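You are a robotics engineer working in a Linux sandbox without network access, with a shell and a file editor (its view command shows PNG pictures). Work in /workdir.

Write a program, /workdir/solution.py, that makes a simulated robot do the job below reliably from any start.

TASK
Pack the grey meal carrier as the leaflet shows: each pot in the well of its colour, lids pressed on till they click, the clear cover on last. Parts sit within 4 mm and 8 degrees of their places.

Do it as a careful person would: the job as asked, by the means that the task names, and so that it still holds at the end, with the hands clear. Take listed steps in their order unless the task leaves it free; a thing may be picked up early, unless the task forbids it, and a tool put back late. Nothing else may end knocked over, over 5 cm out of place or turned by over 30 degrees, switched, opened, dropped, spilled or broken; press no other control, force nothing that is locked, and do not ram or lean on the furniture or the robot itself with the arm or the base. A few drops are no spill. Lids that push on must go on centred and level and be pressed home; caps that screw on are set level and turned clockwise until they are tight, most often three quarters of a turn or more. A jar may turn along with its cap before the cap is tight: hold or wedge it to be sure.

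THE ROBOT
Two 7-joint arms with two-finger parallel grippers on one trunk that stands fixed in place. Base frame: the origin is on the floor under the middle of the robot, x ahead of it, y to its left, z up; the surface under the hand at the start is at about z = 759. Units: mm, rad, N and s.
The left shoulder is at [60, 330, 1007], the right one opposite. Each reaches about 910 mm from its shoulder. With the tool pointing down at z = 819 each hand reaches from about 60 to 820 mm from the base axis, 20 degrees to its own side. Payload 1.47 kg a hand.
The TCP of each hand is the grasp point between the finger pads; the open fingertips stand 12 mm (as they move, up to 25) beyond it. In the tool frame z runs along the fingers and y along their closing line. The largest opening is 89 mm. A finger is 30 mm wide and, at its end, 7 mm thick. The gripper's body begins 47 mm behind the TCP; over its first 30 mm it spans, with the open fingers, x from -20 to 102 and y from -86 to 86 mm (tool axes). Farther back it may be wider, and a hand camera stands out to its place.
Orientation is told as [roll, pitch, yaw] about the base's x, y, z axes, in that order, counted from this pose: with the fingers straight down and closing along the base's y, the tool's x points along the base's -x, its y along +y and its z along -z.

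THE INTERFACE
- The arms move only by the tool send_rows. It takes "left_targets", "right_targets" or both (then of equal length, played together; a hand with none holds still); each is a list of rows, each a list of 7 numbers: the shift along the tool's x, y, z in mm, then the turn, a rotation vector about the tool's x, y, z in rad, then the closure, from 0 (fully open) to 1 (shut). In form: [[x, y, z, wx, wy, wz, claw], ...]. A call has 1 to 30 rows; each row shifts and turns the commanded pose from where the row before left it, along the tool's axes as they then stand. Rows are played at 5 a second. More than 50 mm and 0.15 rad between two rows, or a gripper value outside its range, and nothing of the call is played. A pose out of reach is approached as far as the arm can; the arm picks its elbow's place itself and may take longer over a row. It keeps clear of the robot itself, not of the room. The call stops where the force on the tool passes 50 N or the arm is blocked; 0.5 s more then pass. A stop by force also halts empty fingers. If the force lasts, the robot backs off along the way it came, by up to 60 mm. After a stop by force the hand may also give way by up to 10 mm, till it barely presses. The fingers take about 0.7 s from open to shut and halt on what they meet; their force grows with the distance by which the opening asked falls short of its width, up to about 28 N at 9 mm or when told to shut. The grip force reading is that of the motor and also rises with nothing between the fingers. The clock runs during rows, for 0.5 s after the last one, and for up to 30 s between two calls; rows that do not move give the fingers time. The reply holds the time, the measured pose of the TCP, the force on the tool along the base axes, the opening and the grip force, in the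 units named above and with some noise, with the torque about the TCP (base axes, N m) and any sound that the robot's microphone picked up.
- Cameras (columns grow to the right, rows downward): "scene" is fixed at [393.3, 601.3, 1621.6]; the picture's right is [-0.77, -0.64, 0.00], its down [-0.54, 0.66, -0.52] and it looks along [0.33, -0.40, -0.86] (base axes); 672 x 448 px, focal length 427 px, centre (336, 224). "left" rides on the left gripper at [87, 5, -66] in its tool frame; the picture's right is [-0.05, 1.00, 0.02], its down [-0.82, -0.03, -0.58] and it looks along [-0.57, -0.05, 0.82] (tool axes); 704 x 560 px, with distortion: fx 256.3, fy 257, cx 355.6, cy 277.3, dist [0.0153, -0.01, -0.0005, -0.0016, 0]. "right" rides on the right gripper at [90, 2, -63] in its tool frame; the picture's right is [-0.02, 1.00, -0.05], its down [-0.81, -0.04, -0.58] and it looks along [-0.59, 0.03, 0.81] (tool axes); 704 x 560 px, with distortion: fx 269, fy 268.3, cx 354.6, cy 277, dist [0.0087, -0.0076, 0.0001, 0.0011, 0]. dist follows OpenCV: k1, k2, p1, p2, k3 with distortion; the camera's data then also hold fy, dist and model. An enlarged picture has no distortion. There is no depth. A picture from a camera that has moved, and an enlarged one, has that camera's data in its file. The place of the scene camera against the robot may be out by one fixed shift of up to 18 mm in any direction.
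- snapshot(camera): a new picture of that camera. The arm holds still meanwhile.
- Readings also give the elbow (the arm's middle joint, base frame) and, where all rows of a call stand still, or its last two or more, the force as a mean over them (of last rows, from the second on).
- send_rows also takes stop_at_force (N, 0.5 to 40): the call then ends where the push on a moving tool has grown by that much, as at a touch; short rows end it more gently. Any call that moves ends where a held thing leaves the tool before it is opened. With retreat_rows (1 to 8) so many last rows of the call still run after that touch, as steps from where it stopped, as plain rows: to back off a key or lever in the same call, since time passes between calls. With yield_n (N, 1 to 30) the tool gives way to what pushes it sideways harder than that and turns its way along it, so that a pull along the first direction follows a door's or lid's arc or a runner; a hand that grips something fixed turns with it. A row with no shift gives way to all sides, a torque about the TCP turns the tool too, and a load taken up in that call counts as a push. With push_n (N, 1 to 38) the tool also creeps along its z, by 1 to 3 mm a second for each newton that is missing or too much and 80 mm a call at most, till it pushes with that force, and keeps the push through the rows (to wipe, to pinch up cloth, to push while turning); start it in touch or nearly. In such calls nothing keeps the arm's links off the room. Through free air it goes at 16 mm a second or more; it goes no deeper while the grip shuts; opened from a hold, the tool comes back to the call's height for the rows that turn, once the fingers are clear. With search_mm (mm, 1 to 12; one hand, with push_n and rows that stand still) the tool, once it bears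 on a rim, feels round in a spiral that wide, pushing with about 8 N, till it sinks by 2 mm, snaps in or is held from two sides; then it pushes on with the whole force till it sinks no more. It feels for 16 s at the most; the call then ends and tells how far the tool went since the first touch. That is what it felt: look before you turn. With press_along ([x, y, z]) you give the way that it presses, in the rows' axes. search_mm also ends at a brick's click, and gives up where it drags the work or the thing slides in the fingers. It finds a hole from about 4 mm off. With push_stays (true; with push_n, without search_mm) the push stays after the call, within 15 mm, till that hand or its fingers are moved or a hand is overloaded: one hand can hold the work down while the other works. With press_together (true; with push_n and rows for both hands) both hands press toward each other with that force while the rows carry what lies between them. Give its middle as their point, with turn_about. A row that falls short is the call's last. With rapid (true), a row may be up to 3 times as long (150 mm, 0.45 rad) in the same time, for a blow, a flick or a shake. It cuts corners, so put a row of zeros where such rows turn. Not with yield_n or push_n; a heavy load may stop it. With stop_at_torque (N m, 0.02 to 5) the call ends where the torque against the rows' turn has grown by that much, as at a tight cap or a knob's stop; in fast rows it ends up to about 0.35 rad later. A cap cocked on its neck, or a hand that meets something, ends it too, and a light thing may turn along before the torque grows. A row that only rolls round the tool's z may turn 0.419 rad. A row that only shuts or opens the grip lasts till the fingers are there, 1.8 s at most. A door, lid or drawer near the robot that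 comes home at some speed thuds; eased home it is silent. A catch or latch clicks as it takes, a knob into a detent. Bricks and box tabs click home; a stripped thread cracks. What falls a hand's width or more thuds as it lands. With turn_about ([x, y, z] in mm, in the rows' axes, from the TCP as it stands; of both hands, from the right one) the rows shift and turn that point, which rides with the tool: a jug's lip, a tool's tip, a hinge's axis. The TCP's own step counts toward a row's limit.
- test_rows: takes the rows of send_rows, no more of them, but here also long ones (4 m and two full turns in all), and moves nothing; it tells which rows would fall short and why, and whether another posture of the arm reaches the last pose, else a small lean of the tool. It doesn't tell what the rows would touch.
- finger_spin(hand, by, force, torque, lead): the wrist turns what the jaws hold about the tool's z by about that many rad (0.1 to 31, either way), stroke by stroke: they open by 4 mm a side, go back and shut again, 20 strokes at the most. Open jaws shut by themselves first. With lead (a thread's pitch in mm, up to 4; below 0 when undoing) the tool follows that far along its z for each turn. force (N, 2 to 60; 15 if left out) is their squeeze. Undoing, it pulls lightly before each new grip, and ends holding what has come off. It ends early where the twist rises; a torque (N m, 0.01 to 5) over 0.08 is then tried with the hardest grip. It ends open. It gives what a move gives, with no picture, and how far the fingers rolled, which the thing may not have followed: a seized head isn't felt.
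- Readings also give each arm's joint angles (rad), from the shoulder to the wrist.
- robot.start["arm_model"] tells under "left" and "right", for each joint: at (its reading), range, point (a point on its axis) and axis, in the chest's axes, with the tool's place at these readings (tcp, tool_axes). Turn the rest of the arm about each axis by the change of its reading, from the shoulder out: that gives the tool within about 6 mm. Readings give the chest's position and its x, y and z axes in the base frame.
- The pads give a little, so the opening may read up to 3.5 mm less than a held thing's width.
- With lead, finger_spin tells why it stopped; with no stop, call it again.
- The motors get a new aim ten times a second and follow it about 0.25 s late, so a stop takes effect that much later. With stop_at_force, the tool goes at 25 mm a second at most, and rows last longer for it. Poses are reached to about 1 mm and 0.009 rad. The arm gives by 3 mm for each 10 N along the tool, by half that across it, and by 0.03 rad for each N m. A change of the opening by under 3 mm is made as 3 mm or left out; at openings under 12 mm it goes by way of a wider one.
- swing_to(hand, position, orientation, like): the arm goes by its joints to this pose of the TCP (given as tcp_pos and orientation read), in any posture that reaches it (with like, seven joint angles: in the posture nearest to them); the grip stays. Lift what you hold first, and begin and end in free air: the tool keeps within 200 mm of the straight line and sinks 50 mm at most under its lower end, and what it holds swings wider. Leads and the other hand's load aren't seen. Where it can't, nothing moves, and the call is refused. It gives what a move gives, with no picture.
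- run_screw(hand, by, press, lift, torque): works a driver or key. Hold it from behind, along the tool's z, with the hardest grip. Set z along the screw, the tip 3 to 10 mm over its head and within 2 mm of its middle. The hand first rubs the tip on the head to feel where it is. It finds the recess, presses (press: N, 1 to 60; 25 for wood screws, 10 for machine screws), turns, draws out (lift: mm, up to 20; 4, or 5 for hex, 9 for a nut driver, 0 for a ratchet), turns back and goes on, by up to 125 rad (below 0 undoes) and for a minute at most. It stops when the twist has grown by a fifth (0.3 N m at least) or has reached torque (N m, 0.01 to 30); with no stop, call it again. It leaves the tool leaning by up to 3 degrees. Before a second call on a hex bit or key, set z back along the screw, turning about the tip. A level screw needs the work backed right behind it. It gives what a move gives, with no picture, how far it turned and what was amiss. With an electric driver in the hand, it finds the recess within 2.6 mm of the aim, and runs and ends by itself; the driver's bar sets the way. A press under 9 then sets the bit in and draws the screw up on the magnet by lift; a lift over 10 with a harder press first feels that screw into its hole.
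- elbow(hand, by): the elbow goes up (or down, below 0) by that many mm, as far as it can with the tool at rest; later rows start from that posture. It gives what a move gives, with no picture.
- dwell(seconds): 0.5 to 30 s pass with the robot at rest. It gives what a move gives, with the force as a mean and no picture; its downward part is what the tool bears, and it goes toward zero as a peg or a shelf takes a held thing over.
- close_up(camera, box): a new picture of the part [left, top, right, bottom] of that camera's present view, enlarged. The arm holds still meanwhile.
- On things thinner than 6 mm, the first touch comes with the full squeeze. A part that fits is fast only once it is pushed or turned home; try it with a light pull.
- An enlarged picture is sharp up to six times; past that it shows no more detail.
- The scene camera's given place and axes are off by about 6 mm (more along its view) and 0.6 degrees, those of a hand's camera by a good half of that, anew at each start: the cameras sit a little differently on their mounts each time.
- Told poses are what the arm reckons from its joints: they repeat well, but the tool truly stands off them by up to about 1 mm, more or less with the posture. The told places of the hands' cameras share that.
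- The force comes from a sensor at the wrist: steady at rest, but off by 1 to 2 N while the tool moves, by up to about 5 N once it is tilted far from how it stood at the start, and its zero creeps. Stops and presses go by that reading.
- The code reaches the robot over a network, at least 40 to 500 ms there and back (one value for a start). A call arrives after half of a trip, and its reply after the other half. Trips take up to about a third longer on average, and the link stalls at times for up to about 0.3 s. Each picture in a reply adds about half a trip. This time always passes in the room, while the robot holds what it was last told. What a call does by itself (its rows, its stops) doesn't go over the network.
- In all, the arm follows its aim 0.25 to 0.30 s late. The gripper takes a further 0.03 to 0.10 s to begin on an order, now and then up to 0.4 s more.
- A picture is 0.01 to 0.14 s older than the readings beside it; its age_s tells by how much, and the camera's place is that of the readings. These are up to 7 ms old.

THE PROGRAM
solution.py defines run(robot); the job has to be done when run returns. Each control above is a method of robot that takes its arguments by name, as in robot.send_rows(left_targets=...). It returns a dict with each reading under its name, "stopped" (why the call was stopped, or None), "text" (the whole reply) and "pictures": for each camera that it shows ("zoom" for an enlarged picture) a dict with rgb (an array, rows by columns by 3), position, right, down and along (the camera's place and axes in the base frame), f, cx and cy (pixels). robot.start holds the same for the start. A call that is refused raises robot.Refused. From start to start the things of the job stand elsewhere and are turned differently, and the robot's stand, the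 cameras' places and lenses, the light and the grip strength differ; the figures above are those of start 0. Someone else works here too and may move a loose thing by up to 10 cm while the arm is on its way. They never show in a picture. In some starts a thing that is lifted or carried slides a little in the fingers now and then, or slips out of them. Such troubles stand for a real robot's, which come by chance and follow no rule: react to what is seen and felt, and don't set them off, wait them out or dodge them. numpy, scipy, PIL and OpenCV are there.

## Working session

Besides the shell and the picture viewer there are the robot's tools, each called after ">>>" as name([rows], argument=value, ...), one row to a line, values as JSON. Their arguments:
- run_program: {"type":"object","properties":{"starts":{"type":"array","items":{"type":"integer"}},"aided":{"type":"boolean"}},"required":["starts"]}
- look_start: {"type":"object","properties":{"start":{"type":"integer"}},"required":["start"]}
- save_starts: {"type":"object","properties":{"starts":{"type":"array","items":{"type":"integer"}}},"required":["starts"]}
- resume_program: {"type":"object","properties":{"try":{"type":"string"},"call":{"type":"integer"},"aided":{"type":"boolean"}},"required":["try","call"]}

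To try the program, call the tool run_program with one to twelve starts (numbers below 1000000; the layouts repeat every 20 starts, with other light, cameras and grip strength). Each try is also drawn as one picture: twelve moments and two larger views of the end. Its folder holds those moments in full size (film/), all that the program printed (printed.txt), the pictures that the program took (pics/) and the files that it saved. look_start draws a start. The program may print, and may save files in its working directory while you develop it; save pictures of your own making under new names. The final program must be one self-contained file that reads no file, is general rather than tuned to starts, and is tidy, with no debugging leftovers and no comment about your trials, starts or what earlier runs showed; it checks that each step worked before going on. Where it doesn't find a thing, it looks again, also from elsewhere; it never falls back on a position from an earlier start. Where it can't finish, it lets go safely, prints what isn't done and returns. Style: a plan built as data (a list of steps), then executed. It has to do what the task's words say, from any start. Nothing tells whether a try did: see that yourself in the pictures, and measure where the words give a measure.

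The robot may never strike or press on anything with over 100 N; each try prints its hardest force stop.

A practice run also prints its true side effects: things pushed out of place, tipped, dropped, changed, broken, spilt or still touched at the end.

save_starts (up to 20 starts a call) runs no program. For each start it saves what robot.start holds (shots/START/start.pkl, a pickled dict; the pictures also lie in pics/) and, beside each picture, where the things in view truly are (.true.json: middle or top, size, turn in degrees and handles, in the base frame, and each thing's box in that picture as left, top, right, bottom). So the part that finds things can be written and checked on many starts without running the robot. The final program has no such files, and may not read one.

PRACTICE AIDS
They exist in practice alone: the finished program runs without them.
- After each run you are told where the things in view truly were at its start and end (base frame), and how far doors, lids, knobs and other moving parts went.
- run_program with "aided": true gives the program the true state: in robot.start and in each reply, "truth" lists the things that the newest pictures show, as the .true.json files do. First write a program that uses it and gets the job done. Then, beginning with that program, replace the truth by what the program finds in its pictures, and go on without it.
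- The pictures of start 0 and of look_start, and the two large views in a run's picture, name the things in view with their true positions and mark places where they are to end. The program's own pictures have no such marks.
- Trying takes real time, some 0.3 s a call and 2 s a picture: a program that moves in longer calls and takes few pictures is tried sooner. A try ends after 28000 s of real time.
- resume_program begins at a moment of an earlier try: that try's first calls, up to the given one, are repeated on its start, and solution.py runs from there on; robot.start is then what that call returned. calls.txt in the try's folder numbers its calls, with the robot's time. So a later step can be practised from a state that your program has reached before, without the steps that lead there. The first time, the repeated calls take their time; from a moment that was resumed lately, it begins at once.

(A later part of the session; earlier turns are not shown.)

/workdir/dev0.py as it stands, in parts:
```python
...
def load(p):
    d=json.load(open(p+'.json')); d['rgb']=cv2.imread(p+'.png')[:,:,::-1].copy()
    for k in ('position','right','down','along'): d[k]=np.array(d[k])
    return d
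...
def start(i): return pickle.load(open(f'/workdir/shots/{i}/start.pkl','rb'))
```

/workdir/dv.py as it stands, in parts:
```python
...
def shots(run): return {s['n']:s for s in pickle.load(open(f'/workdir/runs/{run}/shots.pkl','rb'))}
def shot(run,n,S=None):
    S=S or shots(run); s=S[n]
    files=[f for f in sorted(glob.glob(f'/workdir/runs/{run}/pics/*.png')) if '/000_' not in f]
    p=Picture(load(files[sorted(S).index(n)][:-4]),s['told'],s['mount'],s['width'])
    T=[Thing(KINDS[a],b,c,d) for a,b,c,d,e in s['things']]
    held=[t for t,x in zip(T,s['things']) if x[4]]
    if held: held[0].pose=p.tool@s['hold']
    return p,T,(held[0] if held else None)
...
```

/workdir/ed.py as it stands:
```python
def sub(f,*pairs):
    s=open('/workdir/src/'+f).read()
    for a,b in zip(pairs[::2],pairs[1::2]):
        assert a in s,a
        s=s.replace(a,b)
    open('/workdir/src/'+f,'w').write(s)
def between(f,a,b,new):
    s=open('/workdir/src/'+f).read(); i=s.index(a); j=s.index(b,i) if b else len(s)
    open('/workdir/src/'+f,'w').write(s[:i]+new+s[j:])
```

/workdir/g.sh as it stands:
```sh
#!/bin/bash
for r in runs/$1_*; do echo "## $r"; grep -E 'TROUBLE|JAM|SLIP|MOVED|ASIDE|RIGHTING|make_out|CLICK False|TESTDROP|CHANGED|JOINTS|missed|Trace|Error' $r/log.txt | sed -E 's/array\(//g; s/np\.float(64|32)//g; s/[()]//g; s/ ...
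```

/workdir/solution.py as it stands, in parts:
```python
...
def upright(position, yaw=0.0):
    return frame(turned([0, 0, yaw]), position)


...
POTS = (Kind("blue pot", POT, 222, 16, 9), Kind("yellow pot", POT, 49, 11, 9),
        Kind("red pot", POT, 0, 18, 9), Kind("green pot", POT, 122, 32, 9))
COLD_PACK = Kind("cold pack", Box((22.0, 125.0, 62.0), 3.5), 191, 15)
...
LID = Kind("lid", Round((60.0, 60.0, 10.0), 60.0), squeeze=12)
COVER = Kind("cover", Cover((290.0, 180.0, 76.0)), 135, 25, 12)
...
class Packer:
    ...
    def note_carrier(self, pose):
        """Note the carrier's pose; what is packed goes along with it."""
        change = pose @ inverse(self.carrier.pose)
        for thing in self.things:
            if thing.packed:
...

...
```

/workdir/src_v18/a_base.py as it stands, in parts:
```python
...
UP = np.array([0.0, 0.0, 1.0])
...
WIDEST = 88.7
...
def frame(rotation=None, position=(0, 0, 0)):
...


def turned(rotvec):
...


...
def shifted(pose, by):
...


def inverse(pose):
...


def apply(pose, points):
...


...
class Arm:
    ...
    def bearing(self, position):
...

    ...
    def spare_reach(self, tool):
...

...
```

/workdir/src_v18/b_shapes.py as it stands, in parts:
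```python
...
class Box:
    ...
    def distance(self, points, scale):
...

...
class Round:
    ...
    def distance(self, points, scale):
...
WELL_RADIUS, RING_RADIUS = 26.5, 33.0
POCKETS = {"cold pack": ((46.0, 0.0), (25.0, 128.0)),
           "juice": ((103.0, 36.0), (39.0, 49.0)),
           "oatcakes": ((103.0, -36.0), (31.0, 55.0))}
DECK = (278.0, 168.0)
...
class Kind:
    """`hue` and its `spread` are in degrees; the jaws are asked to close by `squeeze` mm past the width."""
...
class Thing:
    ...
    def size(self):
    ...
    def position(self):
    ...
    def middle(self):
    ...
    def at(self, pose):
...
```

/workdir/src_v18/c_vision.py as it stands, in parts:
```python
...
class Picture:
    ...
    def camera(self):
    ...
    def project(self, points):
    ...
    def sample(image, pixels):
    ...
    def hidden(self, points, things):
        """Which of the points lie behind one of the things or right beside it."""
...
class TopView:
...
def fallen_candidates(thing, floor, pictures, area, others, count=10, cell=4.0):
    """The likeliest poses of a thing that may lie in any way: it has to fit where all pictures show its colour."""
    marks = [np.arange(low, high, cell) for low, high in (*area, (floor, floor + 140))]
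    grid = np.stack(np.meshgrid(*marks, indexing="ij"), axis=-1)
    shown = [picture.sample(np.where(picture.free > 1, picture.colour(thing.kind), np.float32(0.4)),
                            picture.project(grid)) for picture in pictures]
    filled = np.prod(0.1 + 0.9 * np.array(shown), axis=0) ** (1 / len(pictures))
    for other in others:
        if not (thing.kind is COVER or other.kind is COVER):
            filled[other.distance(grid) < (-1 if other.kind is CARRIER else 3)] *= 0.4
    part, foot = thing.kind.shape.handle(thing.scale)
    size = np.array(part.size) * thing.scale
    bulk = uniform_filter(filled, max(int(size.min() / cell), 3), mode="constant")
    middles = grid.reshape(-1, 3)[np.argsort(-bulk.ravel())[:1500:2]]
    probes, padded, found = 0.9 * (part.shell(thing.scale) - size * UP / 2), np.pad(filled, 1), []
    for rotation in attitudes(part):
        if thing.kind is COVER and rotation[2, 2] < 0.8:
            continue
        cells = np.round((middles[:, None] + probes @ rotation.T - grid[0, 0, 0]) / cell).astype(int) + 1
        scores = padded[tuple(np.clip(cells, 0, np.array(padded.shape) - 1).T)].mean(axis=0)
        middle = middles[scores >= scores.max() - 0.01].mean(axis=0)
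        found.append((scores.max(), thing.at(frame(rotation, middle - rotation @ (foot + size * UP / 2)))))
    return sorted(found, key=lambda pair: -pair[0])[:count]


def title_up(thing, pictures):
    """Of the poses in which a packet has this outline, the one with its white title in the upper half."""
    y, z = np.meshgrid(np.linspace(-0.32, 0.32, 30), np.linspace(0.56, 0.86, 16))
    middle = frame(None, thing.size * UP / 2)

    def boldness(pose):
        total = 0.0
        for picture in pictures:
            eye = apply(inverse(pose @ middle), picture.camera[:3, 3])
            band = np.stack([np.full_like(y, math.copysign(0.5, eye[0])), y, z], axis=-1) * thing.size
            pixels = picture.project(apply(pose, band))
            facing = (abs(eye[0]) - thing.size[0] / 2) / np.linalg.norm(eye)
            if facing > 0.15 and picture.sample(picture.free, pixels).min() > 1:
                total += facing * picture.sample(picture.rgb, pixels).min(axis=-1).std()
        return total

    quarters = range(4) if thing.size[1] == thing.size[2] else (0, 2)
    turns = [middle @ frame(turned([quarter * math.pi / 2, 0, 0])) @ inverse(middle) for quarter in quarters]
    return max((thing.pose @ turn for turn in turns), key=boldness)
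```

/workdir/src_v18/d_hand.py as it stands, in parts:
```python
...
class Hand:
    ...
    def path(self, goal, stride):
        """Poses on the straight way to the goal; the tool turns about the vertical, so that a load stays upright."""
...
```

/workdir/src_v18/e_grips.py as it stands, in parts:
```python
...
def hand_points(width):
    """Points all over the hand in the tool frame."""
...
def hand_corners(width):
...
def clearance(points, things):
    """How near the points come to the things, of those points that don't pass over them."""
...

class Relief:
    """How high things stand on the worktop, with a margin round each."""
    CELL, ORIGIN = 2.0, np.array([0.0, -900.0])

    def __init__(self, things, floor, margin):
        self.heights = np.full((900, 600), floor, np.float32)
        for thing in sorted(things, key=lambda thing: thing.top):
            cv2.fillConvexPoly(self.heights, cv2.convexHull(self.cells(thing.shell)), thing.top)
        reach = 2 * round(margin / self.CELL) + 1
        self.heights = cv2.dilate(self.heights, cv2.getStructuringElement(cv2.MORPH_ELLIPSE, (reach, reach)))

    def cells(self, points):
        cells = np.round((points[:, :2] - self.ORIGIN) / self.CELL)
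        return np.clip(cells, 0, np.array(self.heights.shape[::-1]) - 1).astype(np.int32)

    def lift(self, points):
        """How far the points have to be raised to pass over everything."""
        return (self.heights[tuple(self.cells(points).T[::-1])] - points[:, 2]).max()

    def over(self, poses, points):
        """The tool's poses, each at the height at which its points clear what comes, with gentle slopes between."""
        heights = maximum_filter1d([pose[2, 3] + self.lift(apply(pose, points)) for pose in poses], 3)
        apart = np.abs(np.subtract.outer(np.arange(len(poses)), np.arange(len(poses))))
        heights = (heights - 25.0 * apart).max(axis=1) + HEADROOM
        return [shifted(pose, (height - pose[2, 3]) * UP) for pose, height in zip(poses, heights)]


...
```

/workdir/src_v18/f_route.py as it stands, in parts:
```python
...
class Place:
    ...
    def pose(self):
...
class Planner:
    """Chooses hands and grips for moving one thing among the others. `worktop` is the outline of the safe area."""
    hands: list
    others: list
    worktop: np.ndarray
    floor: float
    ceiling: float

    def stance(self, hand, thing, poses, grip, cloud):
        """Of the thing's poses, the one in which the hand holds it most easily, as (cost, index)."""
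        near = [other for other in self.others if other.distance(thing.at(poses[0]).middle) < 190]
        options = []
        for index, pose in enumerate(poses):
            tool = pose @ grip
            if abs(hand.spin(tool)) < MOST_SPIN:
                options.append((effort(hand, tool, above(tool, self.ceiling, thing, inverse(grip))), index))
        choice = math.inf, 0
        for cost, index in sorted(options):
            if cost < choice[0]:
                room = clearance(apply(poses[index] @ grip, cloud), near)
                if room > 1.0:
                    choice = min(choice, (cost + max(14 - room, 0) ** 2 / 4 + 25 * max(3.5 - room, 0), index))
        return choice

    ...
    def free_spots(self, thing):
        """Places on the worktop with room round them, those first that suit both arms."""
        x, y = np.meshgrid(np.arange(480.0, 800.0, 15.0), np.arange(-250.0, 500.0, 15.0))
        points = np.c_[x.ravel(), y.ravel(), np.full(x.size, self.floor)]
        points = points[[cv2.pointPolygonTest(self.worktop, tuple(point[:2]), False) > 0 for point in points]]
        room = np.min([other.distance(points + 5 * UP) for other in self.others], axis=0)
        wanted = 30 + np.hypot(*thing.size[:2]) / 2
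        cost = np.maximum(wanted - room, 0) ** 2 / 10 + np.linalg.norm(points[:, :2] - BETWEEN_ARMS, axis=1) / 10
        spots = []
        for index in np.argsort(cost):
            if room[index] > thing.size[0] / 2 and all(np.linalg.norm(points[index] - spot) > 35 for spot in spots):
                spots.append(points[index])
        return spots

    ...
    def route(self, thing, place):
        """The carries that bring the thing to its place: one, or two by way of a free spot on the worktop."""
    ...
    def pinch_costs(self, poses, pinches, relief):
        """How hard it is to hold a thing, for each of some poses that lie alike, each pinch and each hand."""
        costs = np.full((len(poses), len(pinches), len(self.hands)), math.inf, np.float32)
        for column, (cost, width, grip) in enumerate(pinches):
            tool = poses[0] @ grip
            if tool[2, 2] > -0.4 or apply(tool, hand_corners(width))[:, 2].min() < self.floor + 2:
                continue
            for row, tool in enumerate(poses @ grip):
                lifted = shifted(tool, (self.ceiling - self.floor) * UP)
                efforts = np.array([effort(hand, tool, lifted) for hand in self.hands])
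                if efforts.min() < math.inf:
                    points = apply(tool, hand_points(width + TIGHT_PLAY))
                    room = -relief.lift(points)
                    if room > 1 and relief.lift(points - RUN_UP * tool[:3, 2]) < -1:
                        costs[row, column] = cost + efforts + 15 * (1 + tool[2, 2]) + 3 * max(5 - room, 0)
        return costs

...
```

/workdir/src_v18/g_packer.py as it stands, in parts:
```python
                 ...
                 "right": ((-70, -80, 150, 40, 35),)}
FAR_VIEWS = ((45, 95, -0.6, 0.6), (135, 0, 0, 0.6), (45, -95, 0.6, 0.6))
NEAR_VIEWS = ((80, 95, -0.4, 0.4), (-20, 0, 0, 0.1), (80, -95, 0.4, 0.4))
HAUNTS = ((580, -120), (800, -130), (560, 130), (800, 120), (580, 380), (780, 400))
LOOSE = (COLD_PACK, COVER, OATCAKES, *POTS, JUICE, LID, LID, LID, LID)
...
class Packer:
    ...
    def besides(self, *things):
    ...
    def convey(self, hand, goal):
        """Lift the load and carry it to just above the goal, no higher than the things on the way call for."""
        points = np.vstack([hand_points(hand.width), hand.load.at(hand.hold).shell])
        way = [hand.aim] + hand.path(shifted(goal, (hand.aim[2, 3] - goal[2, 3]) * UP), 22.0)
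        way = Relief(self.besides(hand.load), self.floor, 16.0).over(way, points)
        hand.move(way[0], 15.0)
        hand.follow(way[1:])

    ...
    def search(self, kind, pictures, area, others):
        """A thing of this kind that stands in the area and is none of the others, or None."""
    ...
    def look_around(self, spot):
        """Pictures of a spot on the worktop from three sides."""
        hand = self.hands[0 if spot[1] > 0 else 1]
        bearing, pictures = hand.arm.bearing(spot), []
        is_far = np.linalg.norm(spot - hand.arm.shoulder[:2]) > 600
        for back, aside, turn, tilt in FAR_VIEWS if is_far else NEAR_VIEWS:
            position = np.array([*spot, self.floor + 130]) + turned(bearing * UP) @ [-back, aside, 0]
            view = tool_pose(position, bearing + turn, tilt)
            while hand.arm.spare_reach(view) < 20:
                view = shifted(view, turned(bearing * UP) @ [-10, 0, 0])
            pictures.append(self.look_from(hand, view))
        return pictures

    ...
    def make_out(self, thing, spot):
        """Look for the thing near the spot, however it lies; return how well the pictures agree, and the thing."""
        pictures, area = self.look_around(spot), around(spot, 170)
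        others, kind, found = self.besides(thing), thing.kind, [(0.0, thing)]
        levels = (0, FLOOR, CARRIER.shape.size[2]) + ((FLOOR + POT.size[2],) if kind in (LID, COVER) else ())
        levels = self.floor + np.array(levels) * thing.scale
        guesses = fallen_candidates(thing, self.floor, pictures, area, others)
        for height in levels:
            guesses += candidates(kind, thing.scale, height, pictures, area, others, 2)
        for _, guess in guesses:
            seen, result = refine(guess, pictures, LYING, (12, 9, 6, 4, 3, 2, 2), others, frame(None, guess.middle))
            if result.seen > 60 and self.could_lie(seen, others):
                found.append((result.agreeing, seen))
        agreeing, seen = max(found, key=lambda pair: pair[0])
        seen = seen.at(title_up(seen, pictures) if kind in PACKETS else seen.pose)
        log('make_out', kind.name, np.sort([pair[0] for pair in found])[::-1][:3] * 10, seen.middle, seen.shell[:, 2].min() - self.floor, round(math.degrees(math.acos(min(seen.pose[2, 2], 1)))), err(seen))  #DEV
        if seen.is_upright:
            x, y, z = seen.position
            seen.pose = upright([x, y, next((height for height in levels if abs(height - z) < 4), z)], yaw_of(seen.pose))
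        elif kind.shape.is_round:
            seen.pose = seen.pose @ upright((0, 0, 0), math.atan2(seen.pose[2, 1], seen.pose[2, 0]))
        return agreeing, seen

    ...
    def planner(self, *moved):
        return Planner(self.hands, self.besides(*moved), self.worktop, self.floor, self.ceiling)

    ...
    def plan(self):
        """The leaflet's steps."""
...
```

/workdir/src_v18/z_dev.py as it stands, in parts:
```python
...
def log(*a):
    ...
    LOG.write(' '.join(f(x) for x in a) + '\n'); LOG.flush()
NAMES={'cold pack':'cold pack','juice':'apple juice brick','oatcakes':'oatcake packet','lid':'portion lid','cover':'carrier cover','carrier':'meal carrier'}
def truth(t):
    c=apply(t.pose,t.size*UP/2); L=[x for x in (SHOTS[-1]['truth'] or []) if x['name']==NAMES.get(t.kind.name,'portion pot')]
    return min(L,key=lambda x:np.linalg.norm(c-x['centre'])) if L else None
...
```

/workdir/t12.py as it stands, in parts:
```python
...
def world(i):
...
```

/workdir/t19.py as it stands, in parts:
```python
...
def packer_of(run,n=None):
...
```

View /workdir/tmp/a.png

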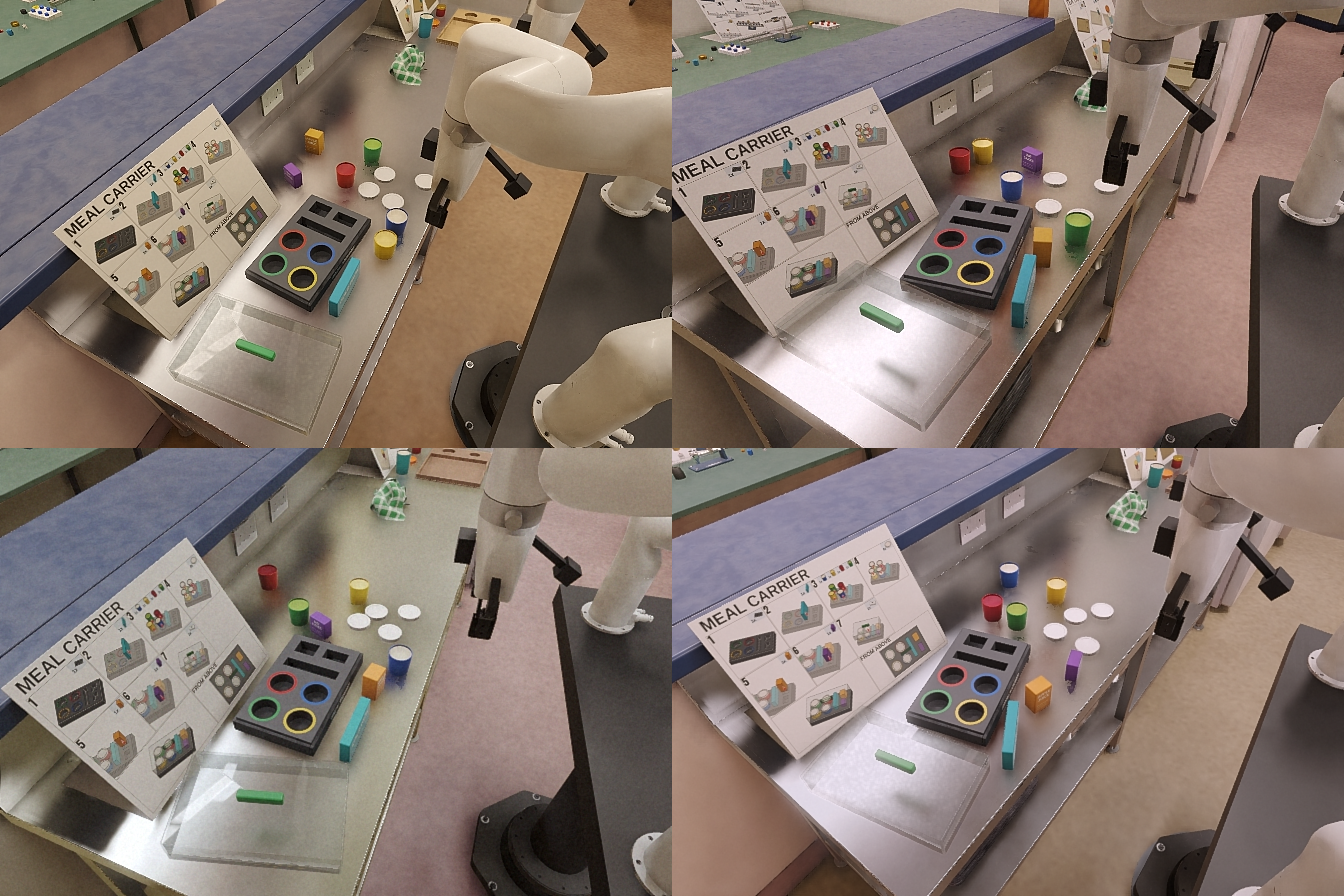

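```bash
cd /workdir && export OMP_NUM_THREADS=1 && cat > t25.py <<'E'
from t12 import *
PX={8:((170,338),(278,222),(212,102)),2:((100,333),(266,220),(196,88)),13:((148,372),(266,217),(188,89)),17:((125,311),(274,200),(216,75)),0:((190,312),(310,195),(250,81))}
def leaflet(i,P):
    c=start(i)['pictures']['scene']; o=np.array(c['position'])
    rays=[np.array(c['along'])+np.array(c['right'])*(u-c['cx'])/c['f']+np.array(c['down'])*(v-c['cy'])/c['f'] for u,v in PX[i]]
    a,b=[o+r*(P.floor-o[2])/r[2] for r in rays[:2]]; e=(a-b)/np.linalg.norm(a-b); t=o+rays[2]*((b-o)@e)/(rays[2]@e)
    u=(t-b)/np.linalg.norm(t-b)
    return a,b,t,Thing(Kind('l',Box((2.,np.linalg.norm(a-b),np.linalg.norm(t-b)))),frame(np.c_[np.cross(e,u),e,u],(a+b)/2),1.)
if __name__=='__main__':
  for i in PX:
    P=world(i); a,b,t,L=leaflet(i,P)
    print(i,'carrier',P.carrier.position[:2],'foot',a[:2].round(),b[:2].round(),'top',(t-b).round())
    txt=''
    for st in P.plan():
        th=st.thing
        for c in P.planner(th).route(th,st.place):
            h=c.hand; th.pose=th.pose@c.start; h.aim=th.pose@c.grip; goal=c.goal@c.finish@c.grip
            pts=np.vstack([hand_points(c.width),th.at(inverse(c.grip)).shell])
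            way=[h.aim]+h.path(shifted(goal,(h.aim[2,3]-goal[2,3])*UP),22.)
            way=Relief(P.besides(th),P.floor,16.).over(way,pts)
            d=[L.distance(apply(w,pts)).min() for w in [h.aim]+way+[goal]]
            txt+=' %s %.0f'%(th.kind.name[:3],min(d)); th.pose=c.goal@c.finish
        th.packed=True
    print(txt,np.round(d))
E
python t25.py
```

```text
8 carrier [665. 272.] foot [761. 608.] [766. 248.] top [129.   2. 297.]
 col 40 yel 76 blu 107 gre 43 red 35 lid 84 lid 99 lid 21 lid 31 jui 225 jui 68 oat 74 cov 6 [14. 26. 38. 47. 35. 25. 17. 11.  8.  6.  6.  9. 13. 23. 37. 44. 46. 23.]
2 carrier [700. 137.] foot [919. 461.] [835.  73.] top [159. -34. 262.]
 col 68 gre 90 blu 151 yel 103 red 134 red 78 lid 110 lid 143 lid 166 lid 103 jui 67 oat 127 cov 29 [29. 56. 74. 65. 57. 50. 45. 41. 41. 40. 41. 43. 46. 61. 75. 45.]
13 carrier [732. 134.] foot [900. 459.] [841.  59.] top [131. -19. 286.]
 col 61 blu 124 yel 192 yel 108 gre 105 gre 44 red 164 red 61 lid 117 lid 116 lid 73 lid 66 jui 58 oat 122 cov 21 [21. 32. 44. 58. 56. 45. 37. 30. 25. 23. 22. 23. 27. 32. 38. 50. 61. 67. 43.]
17 carrier [715. 202.] foot [884. 532.] [853. 132.] top [129. -10. 277.]
 col 67 yel 169 yel 142 gre 111 red 111 red 89 blu 143 blu 131 lid 151 lid 121 lid 93 lid 137 jui 60 oat 97 cov 35 [39. 60. 72. 76. 69. 58. 50. 43. 38. 36. 35. 36. 38. 44. 60. 36.]
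0 carrier [675. 195.] foot [823. 561.] [826. 176.] top [141.   1. 274.]
 col 94 gre 47 blu 157 red 233 red 84 yel 135 yel 129 lid 57 lid 134 lid 91 lid 132 jui 122 oat 167 cov 11 [11. 37. 42. 37. 34. 33. 35. 38. 43. 50. 60. 76. 89. 96. 83. 56.]
```

```bash
cd /workdir && export OMP_NUM_THREADS=1 && python - <<'E'
from ed import *
sub('e_grips.py','''class Relief:''','''def leaflet_gaps(points, carrier):
    """How far the points keep from the space behind the carrier in which the leaflet leans."""
    _, beside, high = (points - carrier.position).T
    return np.maximum(-90 - beside, carrier.shell[:, 0].max() + 0.43 * high - points[:, 0])


class Relief:''')
sub('f_route.py','''    others: list
''','''    carrier: Thing
    others: list
''','''                room = clearance(apply(poses[index] @ grip, cloud), near)
''','''                points = apply(poses[index] @ grip, cloud)
                room = min(clearance(points, near), max(leaflet_gaps(points, self.carrier).min(), 3.0))
''','''        room = np.min([other.distance(points + 5 * UP) for other in self.others], axis=0)
''','''        room = np.min([other.distance(points + 5 * UP) for other in self.others], axis=0)
        room = np.minimum(room, leaflet_gaps(points, self.carrier))
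''','''                    room = -relief.lift(points)
''','''                    room = min(-relief.lift(points), leaflet_gaps(points, self.carrier).min() + 10)
''')
sub('g_packer.py','Planner(self.hands, self.besides','Planner(self.hands, self.carrier, self.besides',
'''FAR_VIEWS = ((45, 95, -0.6, 0.6), (135, 0, 0, 0.6), (45, -95, 0.6, 0.6))
NEAR_VIEWS = ((80, 95, -0.4, 0.4), (-20, 0, 0, 0.1), (80, -95, 0.4, 0.4))
''','''FAR_VIEWS = ((60, 125, -0.3, 0.6), (165, 0, 0, 0.6), (60, -125, 0.3, 0.6))
NEAR_VIEWS = ((80, 125, -0.3, 0.4), (-35, 0, 0, 0.0), (80, -125, 0.3, 0.4))
''','''            while hand.arm.spare_reach(view) < 20:
''','''            while min(hand.arm.spare_reach(view), *leaflet_gaps(apply(view, corners), self.carrier)) < 20:
''','''        bearing, pictures = hand.arm.bearing(spot), []
''','''        bearing, corners, pictures = hand.arm.bearing(spot), hand_corners(WIDEST), []
''','''        """Lift the load and carry it to just above the goal, no higher than the things on the way call for."""
        points = np.vstack([hand_points(hand.width), hand.load.at(hand.hold).shell])
''','''        """Lift the load and carry it to just above the goal, no higher than the things on the way call for.

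        The way bows inward, so that a turning load does not sweep out toward the leaflet."""
        shell = hand.load.at(hand.hold).shell
''','''        way = Relief(self.besides(hand.load), self.floor, 16.0).over(way, points)
''','''        farthest = np.array([apply(pose, shell)[:, 0].max() for pose in way])
        bow = np.minimum(np.linspace(farthest[0], farthest[-1], len(way)) - farthest, 0)
        way = [shifted(pose, [inward, 0, 0]) for pose, inward in zip(way, bow)]
        way = Relief(self.besides(hand.load), self.floor, 16.0).over(way, np.vstack([hand_points(hand.width), shell]))
''')
E
cat > t26.py <<'E'
from t19 import *
import re, dv
OUT=[]
dv.log=lambda *a: OUT.append(a); dv.err=lambda t:''
NAMES={'cold pack':'cold pack','juice':'apple juice brick','oatcakes':'oatcake packet','lid':'portion lid','cover':'carrier cover'}
def cases(pref):
    for d in sorted(sum((glob.glob(f'runs/{p}_*') for p in pref),[])):
        run=d[5:]; last=None
        for l in open(d+'/log.txt'):
            m=re.search(r'#(\d+) make_out (.*?) \[(.*?)\] \(?(?:array\()?\[\s*([\d.]+)',l)
            if m and run!='015_start14' and (last is None or last[0]!=m[2] or abs(last[1]-float(m[4]))>1.2):
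                last=m[2],float(m[4]); yield run,int(m[1]),m[2]
def load_case(run,n,name):
    S=shots(run); ns=[k for k in sorted(S) if k<=n][-3:]; P=packer_of(run,n); pics=[shot(run,k,S)[0] for k in ns]
    cam=np.mean([p.camera[:2,3] for p in pics],axis=0)
    t=min([t for t in P.things if t.kind.name==name and not t.packed],key=lambda t:np.linalg.norm(t.middle[:2]-cam-[35,0]))
    P.look_around=lambda spot:pics
    return P,t,pics,[x for x in S[n]['truth'] if x['name']==NAMES.get(name,'portion pot')]
if __name__=='__main__':
  for run,n,name in cases(sys.argv[2:]):
    if not re.search(sys.argv[1],name): continue
    P,t,pics,tr=load_case(run,n,name); t0=time.time(); OUT.clear(); a,s=P.make_out(t,t.middle[:2]); x=min(tr,key=lambda x:np.linalg.norm(s.middle-x['centre']))
    print(run[1:].replace('_start','_'),n,name[:3],'%.2f e%.0f t%.0f/%d'%(a,np.linalg.norm(s.middle-x['centre']),math.degrees(math.acos(min(1,s.pose[2,2]))),x['tilt']),*[o[1] for o in OUT if o[0]=='title'],end=' | ',flush=True)
E
python - <<'E'
from ed import *
sub('c_vision.py','''    return max((thing.pose @ turn for turn in turns), key=boldness)''','''    log('title', [(round(p[2, 2]), round(boldness(p))) for p in thing.pose @ turns])  #DEV
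    return max((thing.pose @ turn for turn in turns), key=boldness)''')
E
time python t26.py . 015 016 017 018
```

```text
15_0 79 red 0.80 e1 t71/71 | 15_0 100 red 0.89 e2 t0/0 | 15_5 33 col 1.00 e0 t0/0 [(-1, 2), (1, 10)] | 15_5 62 red 0.95 e1 t85/86 | 15_5 82 red 0.97 e1 t0/0 | 15_5 111 gre 0.88 e1 t84/86 | 15_5 133 gre 0.82 e1 t85/86 | 15_5 198 yel 0.90 e1 t52/54 | 15_5 218 yel 0.90 e1 t0/0 | 15_5 249 blu 0.94 e1 t0/0 | 15_5 295 lid 0.98 e1 t0/0 | 15_5 333 lid 0.86 e0 t33/146 | 15_8 76 gre 0.90 e1 t85/86 | 15_8 96 gre 0.81 e1 t85/86 | 15_8 131 gre 0.96 e1 t0/0 | 15_8 212 lid 0.98 e1 t0/0 | 15_8 244 lid 0.96 e1 t0/0 | 15_8 306 oat 0.79 e0 t0/0 [(1, 5), (0, 4), (-1, 2), (0, 4)] | 15_8 335 cov 0.99 e6 t11/24 | 15_8 346 cov 0.98 e2 t20/24 | 15_8 353 cov 0.99 e2 t20/24 | 16_1 177 jui 0.95 e1 t0/0 [(1, 12), (-1, 3)] | 16_12 122 gre 0.84 e1 t0/0 | 16_13 116 red 0.88 e1 t0/0 | 16_15 249 oat 0.91 e0 t0/0 [(1, 12), (0, 10), (-1, 3), (0, 10)] | 16_17 235 jui 0.99 e3 t0/0 [(1, 5), (-1, 1)] | 16_17 277 cov 0.96 e3 t0/0 | 17_21 149 lid 0.92 e1 t0/0 | 18_20 36 col 1.00 e1 t0/0 [(1, 34), (-1, 12)] | 18_20 236 jui 1.00 e2 t0/0 [(1, 6), (-1, 2)] | 18_20 266 oat 0.95 e1 t0/0 [(0, 3), (-1, 2), (0, 4), (1, 4)] | 18_23 36 col 0.90 e1 t151/29 [(-1, 12), (1, 2)] | 18_23 57 col 0.94 e1 t90/90 [(0, 10), (0, 5)] | 18_23 104 blu 0.78 e2 t0/0 | 18_23 301 jui 0.96 e2 t0/0 [(1, 6), (-1, 3)] | 18_23 334 oat 0.91 e1 t0/0 [(1, 12), (0, 11), (-1, 7), (0, 12)] | 18_28 36 col 0.98 e1 t0/0 [(1, 23), (-1, 9)] | 18_28 195 jui 0.98 e1 t0/0 [(1, 4), (-1, 3)] | 18_28 224 oat 0.64 e22 t85/90 [(1, 7), (0, 9), (-1, 6), (0, 8)] | 18_28 230 oat 0.76 e1 t92/90 [(0, 73), (0, 55), (0, 38), (0, 61)] | 18_28 246 oat 0.94 e1 t90/90 [(0, 59), (0, 75), (0, 54), (0, 48)] | 18_28 268 oat 0.90 e1 t90/90 [(0, 44), (0, 57), (0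, 80), (0, 65)] | 18_28 287 oat 0.81 e1 t0/0 [(1, 4), (0, 3), (-1, 2), (0, 4)] | 18_36 36 col 0.94 e1 t0/0 [(-1, 16), (1, 23)] | 18_36 214 jui 0.98 e1 t0/0 [(1, 3), (-1, 3)] | 18_36 245 oat 0.98 e1 t91/0 [(1, 3), (0, 3), (-1, 2), (0, 3)] | 18_36 265 oat 0.91 e1 t0/0 [(1, 8), (0, 6), (-1, 2), (0, 6)] | 
real	1m17.270s
user	1m17.560s
sys	0m0.723s
```

```bash
cd /workdir && export OMP_NUM_THREADS=1 && python - <<'E'
from ed import *
between('c_vision.py','def title_up(',None,'''def title_up(thing, pictures, others):
    """Of the poses in which a packet has this outline, the one with its white title in the upper half."""
    y, z = np.meshgrid(np.linspace(-0.32, 0.32, 30), np.linspace(0.56, 0.9, 16))
    middle = frame(None, thing.size * UP / 2)

    def boldness(pose):
        total = 0.3
        for picture in pictures:
            eye = apply(inverse(pose @ middle), picture.camera[:3, 3])
            band = apply(pose, np.stack([np.full_like(y, math.copysign(0.5, eye[0])), y, z], axis=-1) * thing.size)
            pixels = picture.project(band)
            shown = (picture.sample(picture.free, pixels).ravel() > 2) & ~picture.hidden(band.reshape(-1, 3), others)
            facing = (abs(eye[0]) - thing.size[0] / 2) / np.linalg.norm(eye)
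            if facing > 0.15 and shown.mean() > 0.4:
                total += facing * picture.sample(picture.rgb, pixels).min(axis=-1).ravel()[shown].std()
        return total

    quarters = range(4) if thing.size[1] == thing.size[2] else (0, 2)
    poses = np.array([thing.pose @ middle @ frame(turned([quarter * math.pi / 2, 0, 0])) @ inverse(middle)
                      for quarter in quarters])
    bold = np.log([boldness(pose) for pose in poses])
    log('title', *zip(poses[:, 2, 2].round().tolist(), np.exp(bold).round().tolist()))  #DEV
    return poses[np.argmax(bold - np.roll(bold, len(bold) // 2) + 0.35 * poses[:, 2, 2])]
''')
sub('g_packer.py','title_up(seen, pictures)','title_up(seen, pictures, others)')
sub('c_vision.py','''    probes, padded, found = 0.9 * (part.shell(thing.scale) - size * UP / 2), np.pad(filled, 1), []
''','''    probes, padded, found = part.shell(thing.scale) - size * UP / 2, np.pad(filled, 1), []

    def fullness(points):
        cells = np.round((middles[:, None] + points - grid[0, 0, 0]) / cell).astype(int) + 1
        return padded[tuple(np.clip(cells, 0, np.array(padded.shape) - 1).T)].mean(axis=0)

''','''        cells = np.round((middles[:, None] + probes @ rotation.T - grid[0, 0, 0]) / cell).astype(int) + 1
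        scores = padded[tuple(np.clip(cells, 0, np.array(padded.shape) - 1).T)].mean(axis=0)
''','''        scores = fullness(0.9 * probes @ rotation.T) - 0.4 * fullness(1.3 * probes @ rotation.T)
''')
E
sed -i "s/\*\[o\[1\] for o in OUT if o\[0\]=='title'\]/*[' '.join('%d:%d'%x for x in o[1:]) for o in OUT if o[0]=='title']/" t26.py; time python t26.py . 015 016 017 018; python v.py 1.3 520x400 230 18_23:32 18_23:34 18_23:36
```

```text
15_0 79 red 0.80 e1 t71/71 | 15_0 100 red 0.89 e2 t0/0 | 15_5 33 col 1.00 e0 t0/0 -1:3 1:10 | 15_5 62 red 0.95 e1 t85/86 | 15_5 82 red 0.97 e1 t0/0 | 15_5 111 gre 0.88 e1 t84/86 | 15_5 133 gre 0.82 e1 t85/86 | 15_5 198 yel 0.90 e1 t53/54 | 15_5 218 yel 0.90 e2 t0/0 | 15_5 249 blu 0.94 e1 t0/0 | 15_5 295 lid 0.98 e1 t0/0 | 15_5 333 lid 0.86 e0 t33/146 | 15_8 76 gre 0.90 e1 t85/86 | 15_8 96 gre 0.81 e1 t85/86 | 15_8 131 gre 0.96 e1 t0/0 | 15_8 212 lid 0.98 e1 t0/0 | 15_8 244 lid 0.97 e1 t0/0 | 15_8 306 oat 0.79 e0 t0/0 1:5 0:4 -1:2 0:5 | 15_8 335 cov 0.99 e6 t11/24 | 15_8 346 cov 0.98 e2 t20/24 | 15_8 353 cov 0.99 e1 t23/24 | 16_1 177 jui 0.95 e1 t0/0 1:13 -1:3 | 16_12 122 gre 0.84 e1 t0/0 | 16_13 116 red 0.88 e1 t0/0 | 16_15 249 oat 0.91 e0 t0/0 1:12 0:10 -1:4 0:10 | 16_17 235 jui 0.99 e3 t0/0 1:5 -1:2 | 16_17 277 cov 0.97 e3 t0/0 | 17_21 149 lid 0.93 e1 t0/0 | 18_20 36 col 1.00 e1 t0/0 1:34 -1:13 | 18_20 236 jui 1.00 e2 t0/0 1:6 -1:2 | 18_20 266 oat 0.94 e1 t0/0 1:5 0:4 -1:2 0:4 | 18_23 36 col 0.91 e1 t29/29 1:15 -1:14 | 18_23 57 col 0.94 e1 t90/90 0:10 0:6 | 18_23 104 blu 0.78 e2 t0/0 | 18_23 301 jui 0.96 e2 t0/0 1:8 -1:4 | 18_23 334 oat 0.91 e1 t0/0 1:12 0:12 -1:8 0:12 | 18_28 36 col 0.98 e1 t0/0 1:24 -1:10 | 18_28 195 jui 0.98 e1 t0/0 1:5 -1:3 | 18_28 224 oat 0.81 e2 t90/90 0:59 0:69 0:49 0:39 | 18_28 230 oat 0.76 e1 t92/90 0:73 0:54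 0:41 0:61 | 18_28 246 oat 0.94 e1 t90/90 0:60 0:75 0:53 0:49 | 18_28 268 oat 0.90 e1 t90/90 0:45 0:56 0:80 0:65 | 18_28 287 oat 0.81 e1 t0/0 1:4 0:3 -1:2 0:4 | 18_36 36 col 0.94 e1 t0/0 -1:16 1:23 | 18_36 214 jui 0.98 e1 t0/0 1:4 -1:4 | 18_36 245 oat 0.98 e1 t0/0 1:3 0:3 -1:3 0:3 | 18_36 265 oat 0.91 e1 t0/0 1:9 0:7 -1:3 0:6 | 
real	1m23.625s
user	1m24.214s
sys	0m0.479s
```

View /workdir/tmp/a.png

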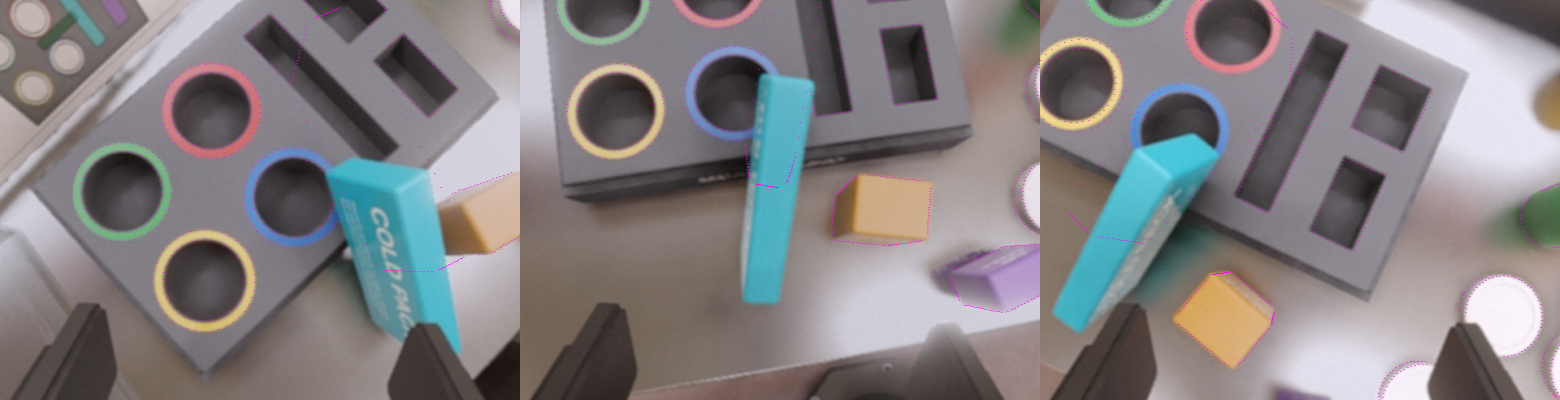

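```bash
cd /workdir && export OMP_NUM_THREADS=1 && cp src/c_vision.py tmp/c_keep.py && python - <<'E'
from ed import *
sub('c_vision.py','''                total += facing * picture.sample(picture.rgb, pixels).min(axis=-1).ravel()[shown].std()
''','''                whiteness = picture.sample(picture.rgb, pixels).min(axis=-1)
                total += facing * np.abs(whiteness - uniform_filter(whiteness, 9)).ravel()[shown].mean()
''')
E
python t26.py 'col|jui|oat' 015 016 017 018; python t24.py 0 0; cat >> src/z_dev.py <<'E'

if 'SHIFTTEST' == 'on':
    _check, COUNT = Packer.check_grip, []
    def check_grip(self, hand):
        _check(self, hand)
        if hand.load.kind not in COUNT and hand.load.kind in (COLD_PACK, POTS[2], LID, COVER):
            COUNT.append(hand.load.kind); log('TESTDROP belief shifted'); self.note_carrier(self.carrier.pose @ upright((55 * (-1) ** len(COUNT), -30, 0), 0.15))
    Packer.check_grip = check_grip
E
./build.sh; sed -i "s/'SHIFTTEST'/'on'/" solution.py
```

```text
15_5 33 col 1.00 e0 t0/0 -1:2 1:7 | 15_8 306 oat 0.79 e0 t0/0 1:3 0:2 -1:1 0:2 | 16_1 177 jui 0.95 e1 t0/0 1:11 -1:2 | 16_15 249 oat 0.91 e0 t0/0 1:7 0:4 -1:2 0:4 | 16_17 235 jui 0.99 e3 t0/0 1:4 -1:1 | 18_20 36 col 1.00 e1 t0/0 1:22 -1:7 | 18_20 236 jui 1.00 e2 t0/0 1:5 -1:1 | 18_20 266 oat 0.94 e1 t0/0 1:3 0:2 -1:1 0:2 | 18_23 36 col 0.91 e1 t29/29 1:9 -1:4 | 18_23 57 col 0.94 e1 t90/90 0:6 0:3 | 18_23 301 jui 0.96 e2 t0/0 1:6 -1:1 | 18_23 334 oat 0.91 e1 t0/0 1:7 0:4 -1:2 0:4 | 18_28 36 col 0.98 e1 t0/0 1:14 -1:4 | 18_28 195 jui 0.98 e1 t0/0 1:2 -1:1 | 18_28 224 oat 0.81 e2 t90/90 0:28 0:40 0:27 0:22 | 18_28 230 oat 0.76 e1 t92/90 0:44 0:31 0:25 0:29 | 18_28 246 oat 0.94 e1 t90/90 0:28 0:43 0:28 0:24 | 18_28 268 oat 0.90 e1 t90/90 0:24 0:29 0:51 0:36 | 18_28 287 oat 0.81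 e1 t0/0 1:3 0:1 -1:1 0:2 | 18_36 36 col 0.94 e1 t0/0 -1:5 1:13 | 18_36 214 jui 0.98 e1 t0/0 1:2 -1:1 | 18_36 245 oat 0.98 e1 t0/0 1:2 0:1 -1:1 0:1 | 18_36 265 oat 0.91 e1 t0/0 1:5 0:3 -1:2 0:3 | 0  2s || 1 jui:r45(144)+l15(15)  14s || 2  1s || 3  2s || 4  1s || 5  1s || 6 red:r45(65)+l10(14)  2s || 7 blu:r35(73)  2s || 8  5s || 9 jui:r35(70)  3s || 10  2s || 11 gre:r45(73)+l10(5)  2s || 12  2s || 13 red:r50(89)+l15(15)  2s || 14  2s || 15  2s || 16  3s || 17  2s || 18 oat:r50(87)+r5(3)  8s || 19  4s
1910 solution.py
```

>>> run_program(starts=[22,27], aided=true)

```text
start 22: the program ran to its end; ended at 559 s after 310 calls; force stops 0; side effects: none; picture: runs/019_start22/film.png
truly, at the start (base frame, mm): meal carrier middle [700.0, 137.0, 773.0], turned -82.0 degrees; portion pot middle [521.0, 18.0, 782.0], turned -93.0 degrees; portion pot middle [881.0, -142.0, 782.0], turned -116.0 degrees; portion pot middle [849.0, -213.0, 782.0], turned -81.0 degrees; portion pot middle [711.0, -85.0, 782.0], turned -60.0 degrees; cold pack middle [554.0, 228.0, 785.0], turned 12.0 degrees; apple juice brick middle [565.0, 107.0, 787.0], turned 19.0 degrees; oatcake packet middle [717.0, -231.0, 780.0], turned -109.0 degrees; carrier cover middle [719.0, 406.0, 792.0], turned -6.0 degrees; portion lid middle [534.0, -58.0, 760.0], turned -108.0 degrees; portion lid middle [514.0, -212.0, 760.0], turned -74.0 degrees; portion lid middle [612.0, -67.0, 760.0], turned -121.0 degrees; portion lid middle [639.0, -192.0, 760.0], turned -65.0 degrees
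truly, at the end (base frame, mm): meal carrier middle [603.0, -32.0, 773.0], turned -54.0 degrees; portion pot middle [578.0, 71.0, 794.0], turned -41.0 degrees; portion pot middle [625.0, 6.0, 794.0], turned -66.0 degrees; portion pot middle [514.0, 23.0, 794.0], turned -25.0 degrees; portion pot middle [561.0, -41.0, 794.0], turned -53.0 degrees; cold pack middle [631.0, -67.0, 797.0], turned 126.0 degrees; apple juice brick middle [693.0, -91.0, 799.0], turned 127.0 degrees; oatcake packet middle [636.0, -135.0, 792.0], turned -54.0 degrees; carrier cover middle [604.0, -31.0, 822.0], turned -54.0 degrees; portion lid middle [561.0, -41.0, 820.0], turned -70.0 degrees; portion lid middle [578.0, 71.0, 820.0], turned 6.0 degrees; portion lid middle [514.0, 23.0, 820.0], turned -66.0 degrees; portion lid middle [625.0, 6.0, 820.0], turned -28.0 degrees

start 27: the program ran to its end; ended at 219 s after 121 calls; force stops 0; side effects: none; picture: runs/019_start27/film.png
truly, at the start (base frame, mm): meal carrier middle [712.0, 171.0, 776.0], turned -109.0 degrees; portion pot middle [870.0, -174.0, 784.0], turned -109.0 degrees; portion pot middle [535.0, 144.0, 784.0], turned -109.0 degrees; portion pot middle [543.0, 7.0, 784.0], turned -78.0 degrees; portion pot middle [866.0, -81.0, 784.0], turned -139.0 degrees; cold pack middle [591.0, 237.0, 787.0], turned -11.0 degrees; apple juice brick middle [715.0, -86.0, 789.0], turned -15.0 degrees; oatcake packet middle [733.0, -237.0, 782.0], turned -41.0 degrees; carrier cover middle [708.0, 457.0, 793.0], turned -7.0 degrees; portion lid middle [560.0, -69.0, 763.0], turned -73.0 degrees; portion lid middle [550.0, -139.0, 763.0], turned -109.0 degrees; portion lid middle [652.0, -82.0, 763.0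], turned -105.0 degrees; portion lid middle [639.0, -166.0, 763.0], turned -81.0 degrees
truly, at the end (base frame, mm): meal carrier middle [712.0, 171.0, 776.0], turned -109.0 degrees; portion pot middle [870.0, -174.0, 784.0], turned -109.0 degrees; portion pot middle [531.0, 139.0, 784.0], turned -120.0 degrees; portion pot middle [543.0, 7.0, 784.0], turned -78.0 degrees; portion pot middle [866.0, -81.0, 784.0], turned -139.0 degrees; cold pack middle [698.0, 130.0, 798.0], turned -109.0 degrees; apple juice brick middle [715.0, -86.0, 789.0], turned -15.0 degrees; oatcake packet middle [733.0, -237.0, 782.0], turned -41.0 degrees; carrier cover middle [708.0, 457.0, 793.0], turned -7.0 degrees; portion lid middle [560.0, -69.0, 763.0], turned -73.0 degrees; portion lid middle [550.0, -139.0, 763.0], turned -109.0 degrees; portion lid middle [652.0, -82.0, 763.0], turned -105.0 degrees; portion lid middle [639.0, -166.0, 763.0], turned -81.0 degrees
Stopped because the left hand did not get through (out of reach). Not done: red pot into its well; yellow pot into its well; blue pot into its well; green pot into its well; lid onto the red pot; lid onto the yellow pot; lid onto the blue pot; lid onto the green pot; juice into the carrier; oatcakes into the carrier; cover onto the carrier.
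```

```bash
cd /workdir && ./g.sh 019 | grep -v "^SLIP\|JOINTS"
```

```text
## runs/019_start22
TESTDROP belief shifted
TROUBLE the carrier is not where it was
TESTDROP belief shifted
#121 hold 0.91 56.76 CHANGED [-0.9 0.7 -0.4] 0.75 <1.0 -0.7 0.2 t0> <0.5 -0.2 -0.2 t0>
TROUBLE the carrier is not where it was
TESTDROP belief shifted
TROUBLE the carrier is not where it was
JAM
TESTDROP belief shifted
#284 hold 0.95 48.10 CHANGED [1.0 -3.4 -6.9] -2.04 <-5.1 1.2 6.0 y0.8 t9> <-4.5 -0.9 -0.9 y0.8 t9>
TROUBLE the carrier is not where it was
#303 hold 1.00 46.58 CHANGED [0.5 -0.6 -2.0] -0.65 <0.3 -0.2 2.0 y0.4 t0> <0.6 -0.5 -0.0 y0.4 t0>
## runs/019_start27
TESTDROP belief shifted
#30 hold 0.87 46.26 CHANGED [1.4 -0.2 -0.3] -0.80 <0.8 0.6 5.2 y-0.4 t1> <1.8 0.4 4.9 y-0.4 t1>
TROUBLE the carrier is not where it was
#33 hold 0.95 46.05 CHANGED [-0.2 -1.1 -3.1] 0.67 <0.4 1.3 4.8 y0.1 t1> <0.3 0.5 1.6 y0.1 t1>
TESTDROP belief shifted
TROUBLE the left hand did not get through out of reach
TROUBLE the left hand did not get through out of reach
#67 hold 0.29 60.10 CHANGED [0.7 -0.2 -20.5] -0.39 <2.3 -0.1 -19.0 t1> <2.9 -0.3 -39.6 t1>
#78 make_out red pot [8.4 8.3 8.3] [531.7 142.6 783.1] -3.00 2 <-0.3 0.6 -0.9 t0>
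TROUBLE the left hand did not get through out of reach
TROUBLE the left hand did not get through out of reach
#91 hold 0.48 54.97 CHANGED [-0.9 0.2 3.4] 0.60 <0.4 1.5 -8.5 t1> <-0.2 1.6 -5.1 t1>
#102 make_out red pot [8.0 7.9 7.8] [531.7 140.7 783.4] -2.64 2 <-0.3 -0.3 -0.6 t0>
TROUBLE the left hand did not get through out of reach
TROUBLE the left hand did not get through out of reach
#115 hold 0.25 54.94 CHANGED [-0.8 0.3 1.2] 0.60 <1.3 0.4 -11.1 t1> <0.8 0.6 -10.0 t1>
```

```bash
cd /workdir && awk '/===== red/{p=1} p' runs/019_start27/log.txt | head -14 | cut -c1-220; awk '/===== cover/{p=1} p' runs/019_start22/log.txt | head -14 | cut -c1-170
```

```text
===== red pot into its well
route red pot [('left', 10, 6)] [array([753., 175.])]
#56 review red pot 0.78 72.90 [-0.2 0.1 0.0] <0.6 0.1 0.9 t0>
#60 grip 47.30 17.10 0.57 56.03 [-0.1 -0.0 -0.0] <0.5 0.0 0.9 t0>
TESTDROP belief shifted
TROUBLE the left hand did not get through (out of reach)
TROUBLE the left hand did not get through (out of reach)
#67 hold 0.29 60.10 CHANGED [0.7 -0.2 -20.5] -0.39 <2.3 -0.1 -19.0 t1> <2.9 -0.3 -39.6 t1>
down -10.72 [0.5 -0.2 -0.6]
#74 #76 #78 make_out red pot [8.4 8.3 8.3] [531.7 142.6 783.1] -3.00 2 <-0.3 0.6 -0.9 t0>
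route red pot [('left', 0, 4)] [array([706., 139.])]
#80 review red pot 0.70 78.46 [1.0 1.0 0.0] <-0.1 1.0 1.3 t0>
#84 grip 46.20 16.40 0.72 57.48 [0.1 -0.4 -0.2] <1.0 0.6 1.1 t0>
TROUBLE the left hand did not get through (out of reach)
===== cover onto the carrier
route cover [('left', 0, 5)] [array([702., 138.])]
#277 review cover 0.99 73.15 [-0.2 -0.6 -0.1] <-0.4 -0.5 0.2 y-0.5 t0>
#281 grip 16.00 28.40 0.98 46.10 [0.2 -0.1 -0.4] <-0.2 -0.6 -0.2 y-0.4 t0>
TESTDROP belief shifted
#284 hold 0.95 48.10 CHANGED [1.0 -3.4 -6.9] -2.04 <-5.1 1.2 6.0 y0.8 t9> <-4.5 -0.9 -0.9 y0.8 t9>
carrier 0.07 53.63 [0.5 0.3 0.0] -0.16 <77.5 111.5 0.5 y-19.4 t0>
TROUBLE the carrier is not where it was
#287 hold 0.93 48.12  [0.1 -0.0 -0.2] -0.16 <-0.1 -3.7 -0.8 y0.3 t8> <-0.1 -3.7 -1.0 y0.3 t8>
   #290 send_rows 521.10 ['stopped in row 7 (left hand): touch']
down 0.33 [-0.6 -0.5 -1.2]
#294 carrier 0.06 88.45 [0.1 -0.1 -0.0] 0.10 <77.1 111.0 0.5 y-19.1 t0>
carrier 0.87 51.61 [-1.0 -1.5 0.0] 0.59 <0.0 -0.4 0.5 y0.4 t0>
route cover [('left', 10, 3)] [array([603., -32.])]
```

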